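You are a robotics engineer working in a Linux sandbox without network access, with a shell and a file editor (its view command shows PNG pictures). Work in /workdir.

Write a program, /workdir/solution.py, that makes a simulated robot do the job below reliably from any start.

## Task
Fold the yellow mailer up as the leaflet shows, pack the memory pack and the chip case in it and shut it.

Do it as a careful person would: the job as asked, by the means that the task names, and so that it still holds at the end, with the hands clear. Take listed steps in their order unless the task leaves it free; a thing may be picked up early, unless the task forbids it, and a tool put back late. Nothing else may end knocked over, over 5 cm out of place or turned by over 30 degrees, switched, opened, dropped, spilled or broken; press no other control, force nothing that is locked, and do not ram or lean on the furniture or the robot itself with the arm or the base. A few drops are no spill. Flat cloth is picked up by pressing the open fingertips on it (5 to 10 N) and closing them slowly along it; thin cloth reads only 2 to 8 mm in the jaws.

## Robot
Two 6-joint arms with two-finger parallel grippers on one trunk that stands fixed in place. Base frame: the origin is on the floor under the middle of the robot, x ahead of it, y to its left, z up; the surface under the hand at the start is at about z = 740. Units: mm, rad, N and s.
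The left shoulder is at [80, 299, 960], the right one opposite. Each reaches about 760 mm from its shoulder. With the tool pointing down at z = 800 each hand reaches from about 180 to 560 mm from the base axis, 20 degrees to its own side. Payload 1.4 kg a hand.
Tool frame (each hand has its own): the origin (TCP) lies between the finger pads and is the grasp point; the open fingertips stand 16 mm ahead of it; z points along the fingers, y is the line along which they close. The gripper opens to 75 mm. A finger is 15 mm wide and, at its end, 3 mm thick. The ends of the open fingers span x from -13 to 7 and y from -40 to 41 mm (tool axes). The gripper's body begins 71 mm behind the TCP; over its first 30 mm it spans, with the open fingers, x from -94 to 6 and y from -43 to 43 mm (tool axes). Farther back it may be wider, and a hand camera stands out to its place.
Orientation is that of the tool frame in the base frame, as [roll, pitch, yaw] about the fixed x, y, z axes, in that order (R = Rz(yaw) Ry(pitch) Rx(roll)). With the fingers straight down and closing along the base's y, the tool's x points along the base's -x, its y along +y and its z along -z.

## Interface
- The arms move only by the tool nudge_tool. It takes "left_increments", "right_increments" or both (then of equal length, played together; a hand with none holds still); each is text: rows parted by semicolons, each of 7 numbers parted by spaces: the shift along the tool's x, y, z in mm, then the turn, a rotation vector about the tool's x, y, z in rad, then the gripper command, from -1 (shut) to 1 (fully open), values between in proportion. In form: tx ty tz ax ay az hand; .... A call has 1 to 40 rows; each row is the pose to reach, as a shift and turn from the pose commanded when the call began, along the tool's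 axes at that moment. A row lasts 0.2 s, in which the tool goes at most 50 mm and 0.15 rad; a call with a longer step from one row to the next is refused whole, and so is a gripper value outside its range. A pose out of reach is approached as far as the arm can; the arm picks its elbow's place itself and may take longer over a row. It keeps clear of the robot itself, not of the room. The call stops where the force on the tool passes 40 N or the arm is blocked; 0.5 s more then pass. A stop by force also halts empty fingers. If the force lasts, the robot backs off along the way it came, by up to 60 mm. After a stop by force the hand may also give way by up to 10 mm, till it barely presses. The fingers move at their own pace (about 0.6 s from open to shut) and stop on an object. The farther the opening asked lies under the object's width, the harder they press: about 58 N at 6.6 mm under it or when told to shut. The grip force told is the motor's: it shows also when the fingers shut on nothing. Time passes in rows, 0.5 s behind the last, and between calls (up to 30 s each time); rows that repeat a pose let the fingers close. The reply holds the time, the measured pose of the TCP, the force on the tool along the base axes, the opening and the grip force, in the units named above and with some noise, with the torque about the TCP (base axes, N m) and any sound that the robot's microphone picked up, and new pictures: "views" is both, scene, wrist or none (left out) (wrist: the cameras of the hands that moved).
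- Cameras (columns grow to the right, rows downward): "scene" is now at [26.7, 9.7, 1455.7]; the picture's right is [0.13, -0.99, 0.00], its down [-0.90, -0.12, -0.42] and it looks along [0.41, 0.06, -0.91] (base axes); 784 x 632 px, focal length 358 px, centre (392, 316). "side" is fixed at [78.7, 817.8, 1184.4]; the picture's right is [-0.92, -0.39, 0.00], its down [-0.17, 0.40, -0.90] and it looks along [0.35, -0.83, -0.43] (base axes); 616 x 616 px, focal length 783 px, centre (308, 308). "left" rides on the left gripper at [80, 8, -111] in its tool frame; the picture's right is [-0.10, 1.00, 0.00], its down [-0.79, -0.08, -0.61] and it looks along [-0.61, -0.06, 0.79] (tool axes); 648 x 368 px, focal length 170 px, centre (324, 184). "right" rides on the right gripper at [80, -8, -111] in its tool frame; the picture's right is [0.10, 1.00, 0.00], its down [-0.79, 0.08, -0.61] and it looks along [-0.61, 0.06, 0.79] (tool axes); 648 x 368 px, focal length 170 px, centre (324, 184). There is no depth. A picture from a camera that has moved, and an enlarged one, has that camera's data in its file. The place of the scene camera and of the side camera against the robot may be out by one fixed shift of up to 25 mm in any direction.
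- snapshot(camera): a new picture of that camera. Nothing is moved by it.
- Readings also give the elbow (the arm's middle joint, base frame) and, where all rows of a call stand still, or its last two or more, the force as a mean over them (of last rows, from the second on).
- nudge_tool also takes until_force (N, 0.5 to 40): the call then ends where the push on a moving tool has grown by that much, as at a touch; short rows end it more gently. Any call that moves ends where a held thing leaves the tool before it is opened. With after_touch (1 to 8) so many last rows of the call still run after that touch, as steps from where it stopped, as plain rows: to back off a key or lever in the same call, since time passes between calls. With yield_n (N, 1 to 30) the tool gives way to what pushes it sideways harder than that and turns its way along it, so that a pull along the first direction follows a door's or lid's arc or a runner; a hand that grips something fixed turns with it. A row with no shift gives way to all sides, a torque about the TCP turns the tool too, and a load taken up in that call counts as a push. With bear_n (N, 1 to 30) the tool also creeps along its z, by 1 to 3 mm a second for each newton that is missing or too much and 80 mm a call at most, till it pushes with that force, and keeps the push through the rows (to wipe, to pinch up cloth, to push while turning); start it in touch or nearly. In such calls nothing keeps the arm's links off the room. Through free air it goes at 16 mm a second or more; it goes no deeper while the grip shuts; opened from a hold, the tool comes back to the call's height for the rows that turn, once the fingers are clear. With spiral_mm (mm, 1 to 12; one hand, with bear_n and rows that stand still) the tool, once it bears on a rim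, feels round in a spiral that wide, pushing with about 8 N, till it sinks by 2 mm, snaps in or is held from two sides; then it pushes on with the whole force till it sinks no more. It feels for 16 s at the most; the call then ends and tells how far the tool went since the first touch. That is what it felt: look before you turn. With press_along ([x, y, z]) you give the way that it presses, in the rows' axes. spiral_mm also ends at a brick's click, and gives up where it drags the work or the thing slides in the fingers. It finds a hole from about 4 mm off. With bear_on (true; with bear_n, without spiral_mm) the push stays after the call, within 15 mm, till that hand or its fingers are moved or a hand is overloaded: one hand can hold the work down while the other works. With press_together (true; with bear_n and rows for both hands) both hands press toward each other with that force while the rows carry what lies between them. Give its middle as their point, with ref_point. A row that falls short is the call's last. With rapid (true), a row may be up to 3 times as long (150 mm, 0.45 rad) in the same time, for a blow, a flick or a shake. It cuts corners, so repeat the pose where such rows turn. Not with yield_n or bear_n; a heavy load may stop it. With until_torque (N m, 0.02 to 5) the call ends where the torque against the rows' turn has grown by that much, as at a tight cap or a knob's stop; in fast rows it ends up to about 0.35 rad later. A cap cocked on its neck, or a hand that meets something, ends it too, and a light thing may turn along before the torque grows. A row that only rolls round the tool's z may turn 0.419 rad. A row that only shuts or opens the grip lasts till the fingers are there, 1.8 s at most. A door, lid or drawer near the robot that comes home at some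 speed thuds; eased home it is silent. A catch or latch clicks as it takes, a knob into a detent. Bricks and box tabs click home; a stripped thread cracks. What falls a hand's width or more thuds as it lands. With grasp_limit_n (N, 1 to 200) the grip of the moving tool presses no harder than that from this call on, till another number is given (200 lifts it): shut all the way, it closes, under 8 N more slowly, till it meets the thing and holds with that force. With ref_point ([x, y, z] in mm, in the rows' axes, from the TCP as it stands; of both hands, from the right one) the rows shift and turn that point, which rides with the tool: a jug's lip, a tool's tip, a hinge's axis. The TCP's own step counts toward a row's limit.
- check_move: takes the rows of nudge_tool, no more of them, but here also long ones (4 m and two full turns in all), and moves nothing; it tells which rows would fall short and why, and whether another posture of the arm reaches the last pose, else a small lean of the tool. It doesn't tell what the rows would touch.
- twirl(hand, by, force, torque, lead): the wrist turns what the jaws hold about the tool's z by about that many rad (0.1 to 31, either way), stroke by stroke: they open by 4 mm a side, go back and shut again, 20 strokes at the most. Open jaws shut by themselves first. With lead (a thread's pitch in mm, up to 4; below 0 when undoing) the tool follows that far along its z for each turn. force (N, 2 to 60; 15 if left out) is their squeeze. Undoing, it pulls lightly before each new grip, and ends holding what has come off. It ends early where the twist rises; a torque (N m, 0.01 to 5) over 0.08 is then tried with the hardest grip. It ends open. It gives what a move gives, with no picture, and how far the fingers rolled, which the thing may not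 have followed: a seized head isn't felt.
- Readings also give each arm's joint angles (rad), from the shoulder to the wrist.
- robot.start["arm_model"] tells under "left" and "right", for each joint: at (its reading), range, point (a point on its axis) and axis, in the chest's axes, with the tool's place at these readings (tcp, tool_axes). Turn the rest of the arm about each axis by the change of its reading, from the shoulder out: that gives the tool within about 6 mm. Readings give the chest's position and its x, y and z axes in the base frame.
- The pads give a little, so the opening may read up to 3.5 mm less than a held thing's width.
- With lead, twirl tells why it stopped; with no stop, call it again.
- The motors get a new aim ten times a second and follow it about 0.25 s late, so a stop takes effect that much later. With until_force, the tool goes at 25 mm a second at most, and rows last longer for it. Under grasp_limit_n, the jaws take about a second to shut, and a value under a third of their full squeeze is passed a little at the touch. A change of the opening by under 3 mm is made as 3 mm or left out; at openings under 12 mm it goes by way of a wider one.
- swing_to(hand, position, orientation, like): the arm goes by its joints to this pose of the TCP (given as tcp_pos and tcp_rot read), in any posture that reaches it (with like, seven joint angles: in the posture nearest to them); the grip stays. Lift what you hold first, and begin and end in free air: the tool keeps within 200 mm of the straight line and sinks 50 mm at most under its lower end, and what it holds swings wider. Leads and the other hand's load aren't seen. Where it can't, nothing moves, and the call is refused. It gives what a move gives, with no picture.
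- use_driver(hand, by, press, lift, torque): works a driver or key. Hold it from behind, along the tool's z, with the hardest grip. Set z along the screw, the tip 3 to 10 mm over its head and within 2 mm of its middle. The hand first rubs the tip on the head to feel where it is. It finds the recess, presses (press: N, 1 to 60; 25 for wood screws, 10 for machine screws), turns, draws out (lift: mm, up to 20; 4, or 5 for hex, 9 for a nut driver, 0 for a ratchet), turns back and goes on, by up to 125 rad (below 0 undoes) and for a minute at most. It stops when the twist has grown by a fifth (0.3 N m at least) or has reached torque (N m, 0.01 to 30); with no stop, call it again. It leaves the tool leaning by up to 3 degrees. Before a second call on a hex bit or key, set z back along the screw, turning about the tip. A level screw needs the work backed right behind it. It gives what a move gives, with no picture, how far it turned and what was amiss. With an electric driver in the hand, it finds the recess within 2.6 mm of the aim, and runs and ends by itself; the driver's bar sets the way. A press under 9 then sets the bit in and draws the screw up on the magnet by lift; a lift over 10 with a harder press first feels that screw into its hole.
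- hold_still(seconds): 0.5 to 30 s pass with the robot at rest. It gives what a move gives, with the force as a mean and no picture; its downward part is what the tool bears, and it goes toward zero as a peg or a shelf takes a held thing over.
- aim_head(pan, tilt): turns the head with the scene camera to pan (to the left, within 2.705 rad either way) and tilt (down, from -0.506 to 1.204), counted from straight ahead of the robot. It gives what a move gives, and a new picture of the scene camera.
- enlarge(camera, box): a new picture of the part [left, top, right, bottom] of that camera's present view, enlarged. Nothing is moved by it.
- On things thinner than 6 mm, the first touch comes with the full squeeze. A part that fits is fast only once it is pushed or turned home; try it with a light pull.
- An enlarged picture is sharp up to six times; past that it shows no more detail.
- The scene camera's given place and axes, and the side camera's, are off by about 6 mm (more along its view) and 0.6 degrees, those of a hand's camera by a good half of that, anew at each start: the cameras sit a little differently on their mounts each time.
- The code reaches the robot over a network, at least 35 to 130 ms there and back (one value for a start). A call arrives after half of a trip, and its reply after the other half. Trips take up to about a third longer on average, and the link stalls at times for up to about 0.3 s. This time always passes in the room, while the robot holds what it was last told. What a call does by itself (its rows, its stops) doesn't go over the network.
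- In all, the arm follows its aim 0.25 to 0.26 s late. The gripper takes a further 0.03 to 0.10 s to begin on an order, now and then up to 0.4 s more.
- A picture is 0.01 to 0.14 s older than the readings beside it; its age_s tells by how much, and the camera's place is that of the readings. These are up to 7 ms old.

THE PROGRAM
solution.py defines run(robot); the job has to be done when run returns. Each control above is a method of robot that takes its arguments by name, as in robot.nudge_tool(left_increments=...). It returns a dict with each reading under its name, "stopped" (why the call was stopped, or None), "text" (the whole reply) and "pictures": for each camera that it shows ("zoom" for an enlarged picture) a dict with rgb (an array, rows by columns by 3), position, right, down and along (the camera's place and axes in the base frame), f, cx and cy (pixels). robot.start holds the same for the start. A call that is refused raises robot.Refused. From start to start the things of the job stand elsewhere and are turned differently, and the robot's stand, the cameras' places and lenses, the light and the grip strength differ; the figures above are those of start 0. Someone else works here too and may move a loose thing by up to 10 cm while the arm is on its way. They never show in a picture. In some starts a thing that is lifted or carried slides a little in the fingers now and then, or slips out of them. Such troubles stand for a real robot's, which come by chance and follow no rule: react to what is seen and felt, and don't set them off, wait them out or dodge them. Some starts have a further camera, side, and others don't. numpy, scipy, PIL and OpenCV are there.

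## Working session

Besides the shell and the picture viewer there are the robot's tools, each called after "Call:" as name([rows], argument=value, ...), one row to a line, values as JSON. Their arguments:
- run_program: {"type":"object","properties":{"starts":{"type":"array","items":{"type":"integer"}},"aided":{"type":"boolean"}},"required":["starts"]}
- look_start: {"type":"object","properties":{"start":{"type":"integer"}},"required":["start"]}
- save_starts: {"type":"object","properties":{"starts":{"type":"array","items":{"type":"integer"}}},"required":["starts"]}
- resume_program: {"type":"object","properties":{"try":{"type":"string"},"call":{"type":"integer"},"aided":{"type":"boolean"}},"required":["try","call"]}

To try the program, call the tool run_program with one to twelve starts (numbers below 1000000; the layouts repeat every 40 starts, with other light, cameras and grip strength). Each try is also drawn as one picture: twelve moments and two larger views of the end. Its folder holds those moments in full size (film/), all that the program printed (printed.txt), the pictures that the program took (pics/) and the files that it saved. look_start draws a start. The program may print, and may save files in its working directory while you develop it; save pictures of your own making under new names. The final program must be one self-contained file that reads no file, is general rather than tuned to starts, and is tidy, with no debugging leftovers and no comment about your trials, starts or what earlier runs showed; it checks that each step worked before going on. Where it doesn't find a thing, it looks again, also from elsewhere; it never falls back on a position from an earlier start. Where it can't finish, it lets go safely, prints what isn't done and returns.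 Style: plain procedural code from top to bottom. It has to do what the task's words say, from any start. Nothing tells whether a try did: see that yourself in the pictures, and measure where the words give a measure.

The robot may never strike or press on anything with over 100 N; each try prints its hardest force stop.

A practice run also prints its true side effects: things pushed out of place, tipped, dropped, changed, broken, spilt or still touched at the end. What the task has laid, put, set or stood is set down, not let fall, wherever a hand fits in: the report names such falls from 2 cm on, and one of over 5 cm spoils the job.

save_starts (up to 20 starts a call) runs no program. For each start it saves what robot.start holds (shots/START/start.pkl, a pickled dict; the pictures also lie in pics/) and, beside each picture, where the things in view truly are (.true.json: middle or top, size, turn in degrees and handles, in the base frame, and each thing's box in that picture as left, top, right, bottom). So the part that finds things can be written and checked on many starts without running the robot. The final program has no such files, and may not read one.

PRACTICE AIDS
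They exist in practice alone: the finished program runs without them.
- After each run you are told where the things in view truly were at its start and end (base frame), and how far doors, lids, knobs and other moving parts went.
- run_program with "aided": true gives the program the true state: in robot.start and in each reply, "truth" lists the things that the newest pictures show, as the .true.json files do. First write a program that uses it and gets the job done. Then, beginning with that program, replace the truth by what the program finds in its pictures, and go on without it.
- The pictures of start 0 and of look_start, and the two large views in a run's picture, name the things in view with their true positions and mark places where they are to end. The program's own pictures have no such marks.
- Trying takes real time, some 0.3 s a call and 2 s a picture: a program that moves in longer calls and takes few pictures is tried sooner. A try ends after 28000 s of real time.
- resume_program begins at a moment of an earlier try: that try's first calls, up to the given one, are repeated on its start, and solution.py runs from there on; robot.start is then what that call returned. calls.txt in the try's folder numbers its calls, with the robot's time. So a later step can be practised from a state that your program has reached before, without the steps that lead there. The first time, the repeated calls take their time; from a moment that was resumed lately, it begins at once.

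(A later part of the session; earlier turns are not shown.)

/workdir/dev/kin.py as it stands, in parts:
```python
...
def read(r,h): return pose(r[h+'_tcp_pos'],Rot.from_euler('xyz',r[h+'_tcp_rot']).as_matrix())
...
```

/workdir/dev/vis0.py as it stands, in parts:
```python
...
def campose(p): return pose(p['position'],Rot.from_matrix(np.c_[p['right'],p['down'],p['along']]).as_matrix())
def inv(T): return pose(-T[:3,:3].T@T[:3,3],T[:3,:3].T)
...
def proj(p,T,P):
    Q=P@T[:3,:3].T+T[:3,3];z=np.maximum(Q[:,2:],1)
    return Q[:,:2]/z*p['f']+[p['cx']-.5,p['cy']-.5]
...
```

Call:
run_program(starts=[3,14,25], aided=true)

```text
start 3: the program ran to its end; ended at 80 s after 42 calls; force stops 0; side effects: none; picture: runs/006_start3/film.png
truly, at the start (base frame, mm): yellow mailer middle [456.0, -36.0, 741.0], turned -83.0 degrees; memory pack middle [476.0, 263.0, 748.0], turned 97.0 degrees; yellow mailer inside top [460.0, -35.0, 743.0], turned -83.0 degrees; chip case middle [499.0, -374.0, 748.0], turned 36.0 degrees; yellow mailer left inner wall middle [434.0, 148.0, 741.0], turned to -0.0 degrees (shut 90.0, open 0.0); yellow mailer right inner wall middle [479.0, -220.0, 741.0], turned to -0.0 degrees (shut 90.0, open 0.0)
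truly, at the end (base frame, mm): yellow mailer middle [456.0, -36.0, 741.0], turned -83.0 degrees; memory pack middle [476.0, 263.0, 748.0], turned 97.0 degrees; yellow mailer inside top [460.0, -35.0, 743.0], turned -83.0 degrees; chip case middle [499.0, -374.0, 748.0], turned 36.0 degrees; yellow mailer right outer wall middle [471.0, -155.0, 741.0], turned to -0.0 degrees (shut 90.0, open 0.0); yellow mailer left wall top middle [438.0, 117.0, 741.0], turned to -0.0 degrees (shut 90.0, open 0.0); yellow mailer left inner wall middle [434.0, 148.0, 741.0], turned to -0.0 degrees (shut 90.0, open 0.0); yellow mailer right wall top middle [475.0, -188.0, 741.0], turned to -0.0 degrees (shut 90.0, open 0.0); yellow mailer left outer wall middle [442.0, 84.0, 741.0], turned to -0.0 degrees (shut 90.0, open 0.0); yellow mailer right front ear middle [391.0, -155.0, 741.0], turned to -0.0 degrees (shut 90.0, open 0.0); yellow mailer right inner wall middle [479.0, -220.0, 741.0], turned to -0.0 degrees (shut 90.0, open 0.0); yellow mailer left back ear middle [522.0, 83.0, 741.0], turned to 0.0 degrees (shut 90.0, open 0.0); yellow mailer right back ear middle [549.0, -135.0, 741.0], turned to 0.0 degrees (shut 90.0, open 0.0); yellow mailer left front ear middle [364.0, 64.0, 741.0], turned to -0.0 degrees (shut 90.0, open 0.0); yellow mailer front wall middle [376.0, -46.0, 741.0], turned to 0.0 degrees (shut 90.0, open 0.0); yellow mailer back wall middle [537.0, -26.0, 741.0], turned to -0.0 degrees (shut 90.0, open 0.0)
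truly, parts that move: yellow mailer left inner wall turns from 90 (shut) to 0 (open) degrees: -0 at the start, -0 to -0 on the way, -0 at the end; yellow mailer right inner wall turns from 90 (shut) to 0 (open) degrees: -0 at the start, -0 to -0 on the way, -0 at the end; yellow mailer right wall top turns from 90 (shut) to 0 (open) degrees: -0 at the start, -0 to -0 on the way, -0 at the end; yellow mailer right front ear turns from 90 (shut) to 0 (open) degrees: -0 at the start, -0 to -0 on the way, -0 at the end; yellow mailer right outer wall turns from 90 (shut) to 0 (open) degrees: -0 at the start, -0 to -0 on the way, -0 at the end; yellow mailer left wall top turns from 90 (shut) to 0 (open) degrees: -0 at the start, -0 to -0 on the way, -0 at the end; yellow mailer left outer wall turns from 90 (shut) to 0 (open) degrees: -0 at the start, -0 to -0 on the way, -0 at the end; yellow mailer right back ear turns from 90 (shut) to 0 (open) degrees: 0 at the start, 0 to 0 on the way, 0 at the end

start 14: the program ran to its end; ended at 81 s after 42 calls; force stops 0; side effects: none; picture: runs/006_start14/film.png
truly, at the start (base frame, mm): yellow mailer middle [349.0, 57.0, 741.0], turned -70.0 degrees; memory pack middle [398.0, 359.0, 748.0], turned 29.0 degrees; yellow mailer inside top [353.0, 58.0, 743.0], turned -70.0 degrees; chip case middle [363.0, -221.0, 748.0], turned -4.0 degrees; yellow mailer right front ear middle [312.0, -74.0, 741.0], turned to -0.0 degrees (shut 90.0, open 0.0); yellow mailer right outer wall middle [390.0, -57.0, 741.0], turned to -0.0 degrees (shut 90.0, open 0.0); yellow mailer right wall top middle [402.0, -87.0, 741.0], turned to -0.0 degrees (shut 90.0, open 0.0); yellow mailer right inner wall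 middle [413.0, -117.0, 741.0], turned to -0.0 degrees (shut 90.0, open 0.0); yellow mailer front wall middle [273.0, 29.0, 741.0], turned to 0.0 degrees (shut 90.0, open 0.0); yellow mailer left inner wall middle [285.0, 230.0, 741.0], turned to -0.0 degrees (shut 90.0, open 0.0); yellow mailer left wall top middle [296.0, 200.0, 741.0], turned to -0.0 degrees (shut 90.0, open 0.0); yellow mailer right back ear middle [461.0, -19.0, 741.0], turned to 0.0 degrees (shut 90.0, open 0.0); yellow mailer left outer wall middle [307.0, 170.0, 741.0], turned to -0.0 degrees (shut 90.0, open 0.0); yellow mailer left back ear middle [386.0, 187.0, 741.0], turned to 0.0 degrees (shut 90.0, open 0.0); yellow mailer left front ear middle [236.0, 132.0, 741.0], turned to -0.0 degrees (shut 90.0, open 0.0); yellow mailer left lid wing middle [465.0, 207.0, 741.0], turned to 0.0 degrees (shut 90.0, open 0.0)
truly, at the end (base frame, mm): yellow mailer middle [349.0, 57.0, 741.0], turned -70.0 degrees; memory pack middle [398.0, 359.0, 748.0], turned 29.0 degrees; yellow mailer inside top [353.0, 58.0, 743.0], turned -70.0 degrees; chip case middle [363.0, -221.0, 748.0], turned -4.0 degrees; yellow mailer right inner wall middle [413.0, -117.0, 741.0], turned to -0.0 degrees (shut 90.0, open 0.0); yellow mailer lid middle [499.0, 112.0, 741.0], turned to -0.0 degrees (shut 90.0, open 0.0); yellow mailer back wall middle [425.0, 85.0, 741.0], turned to -0.0 degrees (shut 90.0, open 0.0); yellow mailer left lid wing middle [465.0, 207.0, 741.0], turned to 0.0 degrees (shut 90.0, open 0.0); yellow mailer right wall top middle [402.0, -87.0, 741.0], turned to -0.0 degrees (shut 90.0, open 0.0); yellow mailer left back ear middle [386.0, 187.0, 741.0], turned to 0.0 degrees (shut 90.0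, open 0.0); yellow mailer right outer wall middle [390.0, -57.0, 741.0], turned to -0.0 degrees (shut 90.0, open 0.0); yellow mailer tuck flap middle [570.0, 138.0, 741.0], turned to -0.0 degrees (shut 90.0, open 0.0); yellow mailer right back ear middle [461.0, -19.0, 741.0], turned to 0.0 degrees (shut 90.0, open 0.0); yellow mailer left outer wall middle [307.0, 170.0, 741.0], turned to -0.0 degrees (shut 90.0, open 0.0); yellow mailer right lid wing middle [534.0, 17.0, 741.0], turned to 0.0 degrees (shut 90.0, open 0.0); yellow mailer right front ear middle [312.0, -74.0, 741.0], turned to -0.0 degrees (shut 90.0, open 0.0)
truly, parts that move: yellow mailer right front ear turns from 90 (shut) to 0 (open) degrees: -0 at the start, -0 to -0 on the way, -0 at the end; yellow mailer right outer wall turns from 90 (shut) to 0 (open) degrees: -0 at the start, -0 to -0 on the way, -0 at the end; yellow mailer right wall top turns from 90 (shut) to 0 (open) degrees: -0 at the start, -0 to -0 on the way, -0 at the end; yellow mailer right inner wall turns from 90 (shut) to 0 (open) degrees: -0 at the start, -0 to -0 on the way, -0 at the end; yellow mailer front wall turns from 90 (shut) to 0 (open) degrees: 0 at the start, 0 to 0 on the way, 0 at the end; yellow mailer left inner wall turns from 90 (shut) to 0 (open) degrees: -0 at the start, -0 to -0 on the way, -0 at the end; yellow mailer left wall top turns from 90 (shut) to 0 (open) degrees: -0 at the start, -0 to -0 on the way, -0 at the end; yellow mailer right back ear turns from 90 (shut) to 0 (open) degrees: 0 at the start, 0 to 0 on the way, 0 at the end

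start 25: the program ran to its end; ended at 76 s after 42 calls; force stops 0; side effects: none; picture: runs/006_start25/film.png
truly, at the start (base frame, mm): yellow mailer middle [339.0, -38.0, 741.0], turned -89.0 degrees; memory pack middle [383.0, 314.0, 748.0], turned 81.0 degrees; yellow mailer inside top [343.0, -38.0, 743.0], turned -89.0 degrees; chip case middle [333.0, -324.0, 748.0], turned 4.0 degrees; yellow mailer right outer wall middle [342.0, -158.0, 741.0], turned to -0.0 degrees (shut 90.0, open 0.0); yellow mailer right front ear middle [262.0, -150.0, 741.0], turned to -0.0 degrees (shut 90.0, open 0.0); yellow mailer right wall top middle [343.0, -191.0, 741.0], turned to -0.0 degrees (shut 90.0, open 0.0); yellow mailer front wall middle [258.0, -40.0, 741.0], turned to 0.0 degrees (shut 90.0, open 0.0); yellow mailer left front ear middle [257.0, 70.0, 741.0], turned to -0.0 degrees (shut 90.0, open 0.0); yellow mailer right inner wall middle [344.0, -223.0, 741.0], turned to -0.0 degrees (shut 90.0, open 0.0); yellow mailer right back ear middle [421.0, -145.0, 741.0], turned to 0.0 degrees (shut 90.0, open 0.0); yellow mailer left outer wall middle [336.0, 83.0, 741.0], turned to -0.0 degrees (shut 90.0, open 0.0); yellow mailer left wall top middle [335.0, 116.0, 741.0], turned to -0.0 degrees (shut 90.0, open 0.0); yellow mailer back wall middle [420.0, -36.0, 741.0], turned to -0.0 degrees (shut 90.0, open 0.0); yellow mailer left inner wall middle [334.0, 148.0, 741.0], turned to -0.0 degrees (shut 90.0, open 0.0); yellow mailer left back ear middle [416.0, 74.0, 741.0], turned to 0.0 degrees (shut 90.0, open 0.0)
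truly, at the end (base frame, mm): yellow mailer middle [339.0, -38.0, 741.0], turned -89.0 degrees; memory pack middle [383.0, 314.0, 748.0], turned 81.0 degrees; yellow mailer inside top [343.0, -38.0, 743.0], turned -89.0 degrees; chip case middle [333.0, -324.0, 748.0], turned 4.0 degrees; yellow mailer right back ear middle [421.0, -145.0, 741.0], turned to 0.0 degrees (shut 90.0, open 0.0); yellow mailer right lid wing middle [502.0, -134.0, 741.0], turned to 0.0 degrees (shut 90.0, open 0.0); yellow mailer left back ear middle [416.0, 74.0, 741.0], turned to 0.0 degrees (shut 90.0, open 0.0); yellow mailer left lid wing middle [497.0, 67.0, 741.0], turned to 0.0 degrees (shut 90.0, open 0.0); yellow mailer right outer wall middle [342.0, -158.0, 741.0], turned to -0.0 degrees (shut 90.0, open 0.0); yellow mailer back wall middle [420.0, -36.0, 741.0], turned to -0.0 degrees (shut 90.0, open 0.0); yellow mailer left inner wall middle [334.0, 148.0, 741.0], turned to -0.0 degrees (shut 90.0, open 0.0); yellow mailer lid middle [499.0, -34.0, 741.0], turned to -0.0 degrees (shut 90.0, open 0.0); yellow mailer right wall top middle [343.0, -191.0, 741.0], turned to -0.0 degrees (shut 90.0, open 0.0); yellow mailer left wall top middle [335.0, 116.0, 741.0], turned to -0.0 degrees (shut 90.0, open 0.0); yellow mailer left outer wall middle [336.0, 83.0, 741.0], turned to -0.0 degrees (shut 90.0, open 0.0); yellow mailer right inner wall middle [344.0, -223.0, 741.0], turned to -0.0 degrees (shut 90.0, open 0.0)
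truly, parts that move: yellow mailer right outer wall turns from 90 (shut) to 0 (open) degrees: -0 at the start, -0 to -0 on the way, -0 at the end; yellow mailer right front ear turns from 90 (shut) to 0 (open) degrees: -0 at the start, -0 to -0 on the way, -0 at the end; yellow mailer right wall top turns from 90 (shut) to 0 (open) degrees: -0 at the start, -0 to -0 on the way, -0 at the end; yellow mailer front wall turns from 90 (shut) to 0 (open) degrees: 0 at the start, 0 to 0 on the way, 0 at the end; yellow mailer left front ear turns from 90 (shut) to 0 (open) degrees: -0 at the start, -0 to -0 on the way, -0 at the end; yellow mailer right inner wall turns from 90 (shut) to 0 (open) degrees: -0 at the start, -0 to -0 on the way, -0 at the end; yellow mailer right back ear turns from 90 (shut) to 0 (open) degrees: 0 at the start, 0 to 0 on the way, 0 at the end; yellow mailer left outer wall turns from 90 (shut) to 0 (open) degrees: -0 at the start, -0 to -0 on the way, -0 at the end
```

```bash
cd /workdir; cat > /tmp/a.py <<'E'
import pickle,glob,numpy as np
np.set_printoptions(precision=0,suppress=True,linewidth=200)
for d in sorted(glob.glob('runs/*'))[-3:]:
    log=pickle.load(open(d+'/log.pkl','rb'));print(d)
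    for i,(o,r) in enumerate(log):
        if d.endswith('start3') and i<14 or i%14 in(3,9): print(i,*[(o[h][1]-o[h][0])*1000 for h in o],r['left_tcp_pos'],r['left_tcp_rot'],np.degrees(o['left'][0]) if i%14==3 else '')
E
python3 /tmp/a.py
```

```text
runs/006_start14
3 [  7. -36. -13.  12.  13.  14.] [  9. -30. -19.  13.  14.  10.] [372.9, 154.0, 785.8] [3.14, -0.039, 3.135] [22. 39. 99. 44. 89. 22.]
9 [-10.  24.   7. -11. -16. -19.] [-10.  23.  16. -15. -14. -11.] [382.6, 146.9, 809.5] [3.135, 0.024, -3.133] 
17 [  6. -23. -20.  16.  12.  12.] [  8. -23. -20.  13.  13.  13.] [295.1, 163.6, 839.8] [-3.119, -0.019, 2.089] [ 34.  18. 117.  46.  89. -26.]
23 [ -9.  13.  14. -16. -14. -19.] [ -9.  23.   9.  -8. -10. -11.] [301.6, 157.7, 857.0] [3.124, 0.005, 2.104] 
31 [  9. -33. -17.  15.  13.  14.] [  7. -31. -16.  19.  10.   8.] [442.4, 144.4, 774.3] [-3.112, 0.594, 2.103] [ 16.  33. 116.   6.  66. -38.]
37 [-11.  22.   6. -16. -20. -17.] [ -8.  22.  11. -14. -15. -10.] [451.2, 137.5, 798.6] [3.127, 0.608, 2.098] 
runs/006_start25
3 [  4. -31. -16.  13.  16.  11.] [  6. -37. -10.   8.  15.  17.] [372.0, 152.5, 786.8] [-3.14, -0.038, 3.135] [22. 39. 99. 44. 89. 22.]
9 [ -6.  22.  14. -13. -14. -13.] [ -6.  29.  -1.  -3. -15. -16.] [384.8, 147.5, 810.2] [3.138, 0.026, -3.135] 
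17 [  7. -28. -15.  10.  19.  14.] [  6. -27. -12.   7.  17.  14.] [294.5, 162.9, 839.6] [-3.11, -0.021, 2.087] [ 34.  18. 117.  47.  89. -27.]
23 [ -9.  13.  20. -16. -15. -17.] [ -4.  19.  10. -11. -13. -13.] [303.4, 156.9, 857.9] [3.121, 0.009, 2.103] 
31 [  7. -31. -13.  12.  18.  13.] [  9. -30. -11.   5.  17.  16.] [442.9, 142.5, 776.0] [-3.11, 0.599, 2.101] [ 16.  33. 116.   6.  66. -38.]
37 [ -8.  19.  19. -20. -19. -13.] [ -5.  17.  11. -13. -14. -13.] [455.3, 137.5, 800.5] [3.121, 0.613, 2.094] 
runs/006_start3
0 [  5.  15.  20. -19.  -0.   9.] [  4.  19.  18. -21.   5.  15.] [378.0, 321.7, 913.6] [3.138, 0.016, -3.14] 
1 [  3.  24.   8. -14.   1.   8.] [  2.  23.  18. -21.   6.  16.] [383.3, 149.8, 810.0] [-3.134, 0.016, 3.136] 
2 [ -7.  20.  12. -14. -18.  -9.] [ -4.  22.  12. -19. -14. -12.] [371.8, 167.6, 777.8] [-3.116, -0.054, -3.139] 
3 [  7. -27. -23.  14.  15.  14.] [  5. -30. -15.  11.   9.  14.] [371.0, 154.1, 786.9] [-3.141, -0.039, 3.134] [ 22.  38. 100.  44.  89.  22.]
4 [  6. -26. -24.  15.  14.  13.] [  5. -28. -16.  13.   8.  14.] [371.2, 154.1, 787.2] [3.142, -0.037, 3.135] 
5 [  6. -26. -21.  14.  12.  13.] [  4. -26. -17.  15.   7.  13.] [371.9, 153.8, 787.5] [3.141, -0.035, 3.135] 
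6 [  9. -29. -21.  12.  14.  13.] [  8. -27. -15.  10.  10.  15.] [372.2, 153.7, 788.7] [3.138, -0.035, 3.138] 
7 [  8. -27. -23.  16.  13.  16.] [ 10. -30. -18.  11.  15.  18.] [373.3, 152.2, 791.0] [3.136, -0.026, 3.134] 
8 [  8. -29. -18.  12.  20.  13.] [  4. -30. -12.  10.  11.  12.] [382.2, 133.8, 819.6] [3.116, 0.04, 3.136] 
9 [-13.  25.   8. -15. -15. -16.] [ -5.  16.  18. -18. -11. -17.] [382.2, 146.2, 810.1] [3.135, 0.023, -3.138] 
10 [-13.  24.   9. -15. -14. -14.] [ -5.  16.  18. -17. -11. -17.] [382.1, 146.1, 810.0] [3.136, 0.022, -3.14] 
11 [-12.  24.   8. -14. -13. -13.] [ -4.  14.  18. -18. -10. -16.] [381.9, 146.5, 809.6] [3.136, 0.021, -3.14] 
12 [-13.  26.   8. -11. -18. -16.] [ -7.  17.  12. -12. -13. -20.] [382.5, 147.6, 808.1] [3.136, 0.023, -3.138] 
13 [ -7.  22.  11. -14. -11. -16.] [ -8.  17.  16. -14. -12. -21.] [382.3, 149.7, 805.4] [-3.14, 0.012, -3.133] 
17 [  8. -18. -22.  13.  18.  14.] [  4. -27. -13.   9.  10.  14.] [293.9, 163.7, 840.6] [-3.113, -0.017, 2.088] [ 34.  18. 117.  46.  89. -27.]
23 [ -8.  19.   7. -11. -15. -14.] [ -7.  18.  14. -17. -10. -18.] [301.1, 158.7, 856.9] [3.122, 0.007, 2.1] 
31 [  6. -25. -15.   7.  13.  12.] [  8. -27. -20.  18.  15.  17.] [442.0, 143.0, 777.1] [-3.112, 0.595, 2.101] [ 16.  32. 116.   7.  66. -38.]
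37 [ -8.  24.   6. -11. -19. -14.] [-10.  23.   5. -16. -18. -19.] [452.9, 138.3, 799.5] [3.121, 0.613, 2.095] 
```

```bash
cd /workdir
cat > /tmp/a.py <<'E'
import sys;sys.path.insert(0,'/workdir/dev')
from vis0 import *
import pickle
ims=[]
for s in range(0,12):
    r=pickle.load(open(f'shots/{s}/start.pkl','rb'))
    for h in('left','right'):
        p=r['pictures'][h];T=inv(campose(p))@read(r,h)
        im=cv2.resize(p['rgb'][140:200,260:390,::-1],None,fx=3,fy=3,interpolation=cv2.INTER_CUBIC)
        for x in(6,-5):
          for y in(-39,39):
            c=(proj(p,T,np.array([[x,y,16.]]))[0]-[260,140]+.5)*3;cv2.circle(im,tuple(c.astype(int)),2,(0,0,255),-1)
        ims.append(im)
        if s<3:print(np.round(inv(T)[:3],3).tolist())
cv2.imwrite('/tmp/m.png',np.vstack([np.hstack(ims[i:i+4]) for i in range(0,24,4)]))
E
python3 /tmp/a.py
```

```text
[[-0.096, -0.786, -0.611, 80.79], [0.995, -0.076, -0.06, 7.268], [0.001, -0.614, 0.79, -110.536]]
[[0.099, -0.786, -0.61, 80.376], [0.995, 0.079, 0.06, -7.914], [0.001, -0.613, 0.79, -111.937]]
[[-0.097, -0.787, -0.61, 81.71], [0.995, -0.078, -0.058, 7.551], [-0.002, -0.613, 0.79, -110.417]]
[[0.099, -0.786, -0.61, 80.663], [0.995, 0.077, 0.062, -7.505], [-0.002, -0.613, 0.79, -111.9]]
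[[-0.098, -0.788, -0.608, 79.967], [0.995, -0.078, -0.06, 7.123], [-0.0, -0.611, 0.792, -110.586]]
[[0.097, -0.787, -0.609, 81.799], [0.995, 0.076, 0.06, -8.029], [-0.001, -0.612, 0.791, -110.498]]
```

View /tmp/m.png

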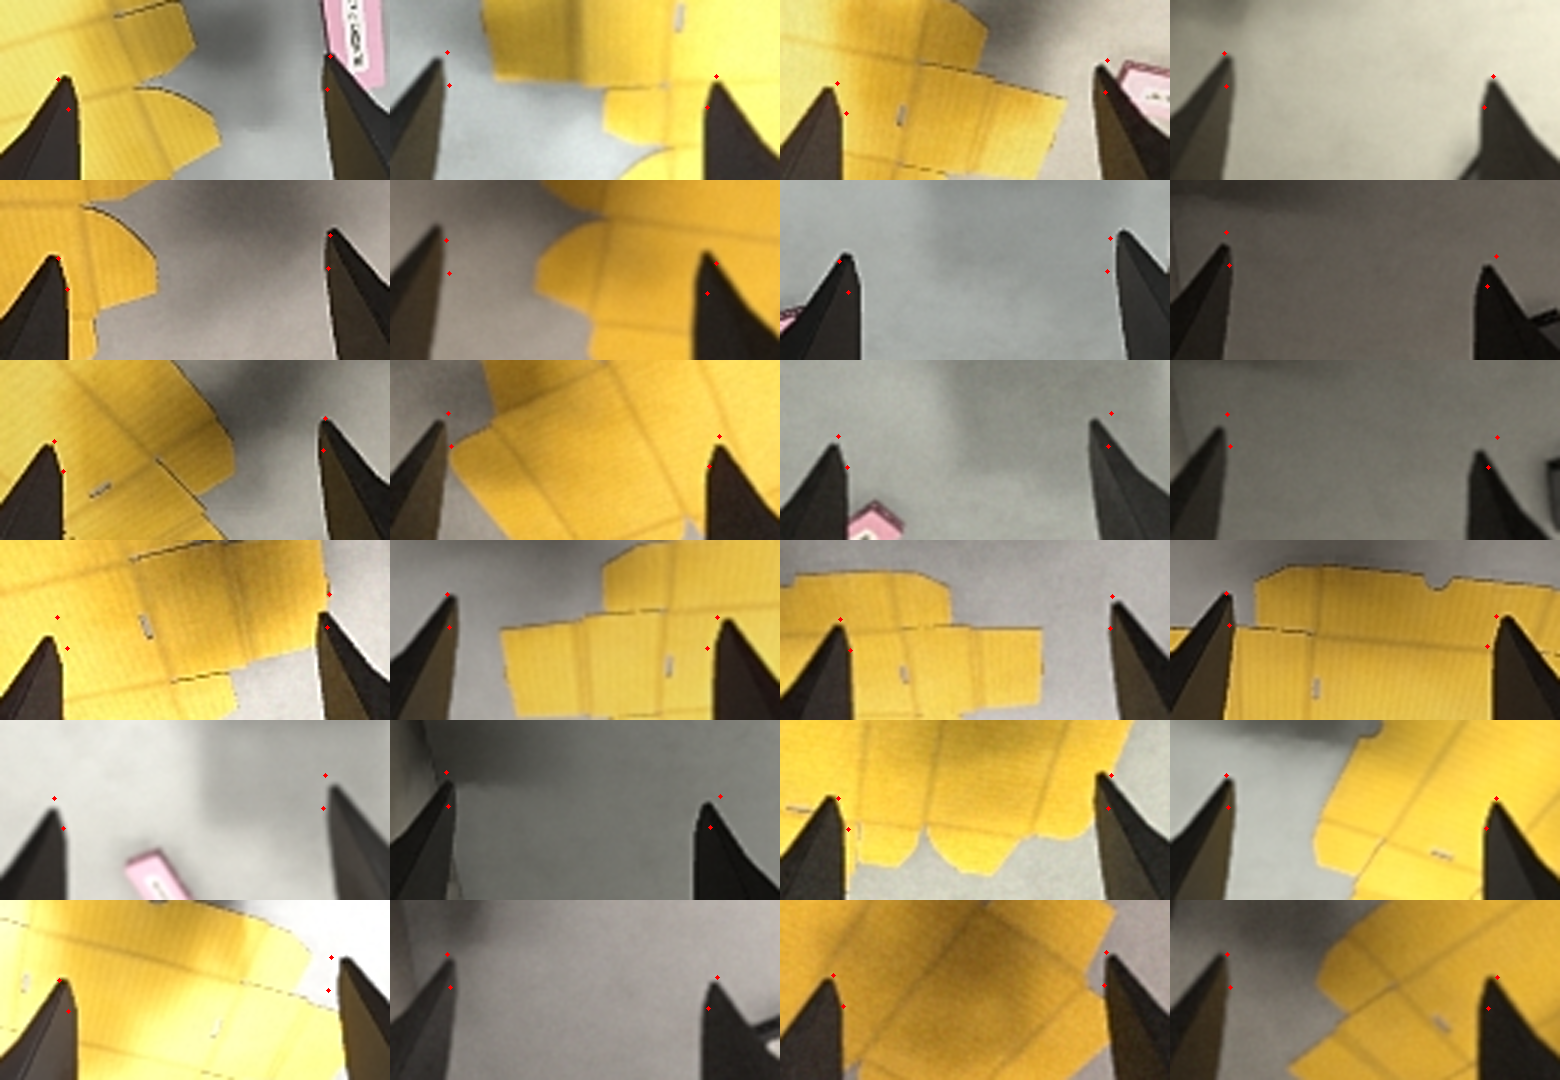

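```bash
cd /workdir; cat > /tmp/a.py <<'E'
import sys;sys.path.insert(0,'/workdir/dev')
from vis0 import *
import pickle
np.set_printoptions(precision=3,suppress=True,linewidth=200)
Ms={'left':[],'right':[]};D={'left':[],'right':[]}
for s in range(40):
    r=pickle.load(open(f'shots/{s}/start.pkl','rb'))
    for h in('left','right'):
        p=r['pictures'][h];T=inv(campose(p))@read(r,h);Ms[h].append(inv(T))
        V=p['rgb'].max(2).astype('f4');out=[]
        for y in(-39,39):
            # resample on the plane z=16 of the tool
            a,b=np.meshgrid(np.arange(-8,16,.1),np.arange(-10,10,.1),indexing='ij')
            P=np.c_[a.ravel(),b.ravel()+y,np.full(a.size,16.)];c=proj(p,T,P)
            v=map_coordinates(V,[c[:,1],c[:,0]],order=3).reshape(a.shape)
            lo,hi=np.percentile(v,3),np.median(v[-30:]);m=(v<(lo+hi)/2).astype('u1')
            n,lab=cv2.connectedComponents(m);k=np.bincount(lab[0][lab[0]>0]).argmax() if lab[0].any() else -1
            m=lab==k
            if not m.any() or hi-lo<40 or m[-1].any():break
            top=a[m].max();w=m&(a>top-1.5);out.append([top,b[w].mean()+y,16])
        if len(out)==2:
            o=np.array(out);c=inv(T)[:3,3];k=78/np.linalg.norm(o[1]-o[0]);D[h].append(np.r_[o.mean(0)[:2],np.linalg.norm(o[1]-o[0]),np.degrees((o[1,0]-o[0,0])/78)])
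for h in D:
    d=np.array(D[h]);print(h,len(d),np.median(d,0),d.mean(0),d.std(0))
    print(np.mean(Ms[h],0),np.std(Ms[h],0)[:3,3],Rot.from_matrix(np.mean(Ms[h],0)[:3,:3]).as_rotvec())
E
python3 /tmp/a.py
```

```text
left 39 [ 5.4   -0.09  78.521  0.073] [ 5.326 -0.188 78.796  0.128] [2.096 2.294 2.139 0.376]
[[  -0.098   -0.787   -0.609   80.361]
 [   0.995   -0.077   -0.06     7.715]
 [   0.      -0.612    0.791 -110.346]
 [   0.       0.       0.       1.   ]] [0.824 0.79  0.273] [-0.496 -0.548  1.602]
right 36 [ 4.875 -0.342 79.062  0.   ] [ 5.25  -0.136 79.368 -0.135] [2.458 2.416 1.968 0.83 ]
[[   0.097   -0.787   -0.609   80.482]
 [   0.995    0.077    0.06    -7.886]
 [   0.      -0.612    0.791 -111.52 ]
 [   0.       0.       0.       1.   ]] [0.675 0.187 0.56 ] [-0.534 -0.484  1.415]
```

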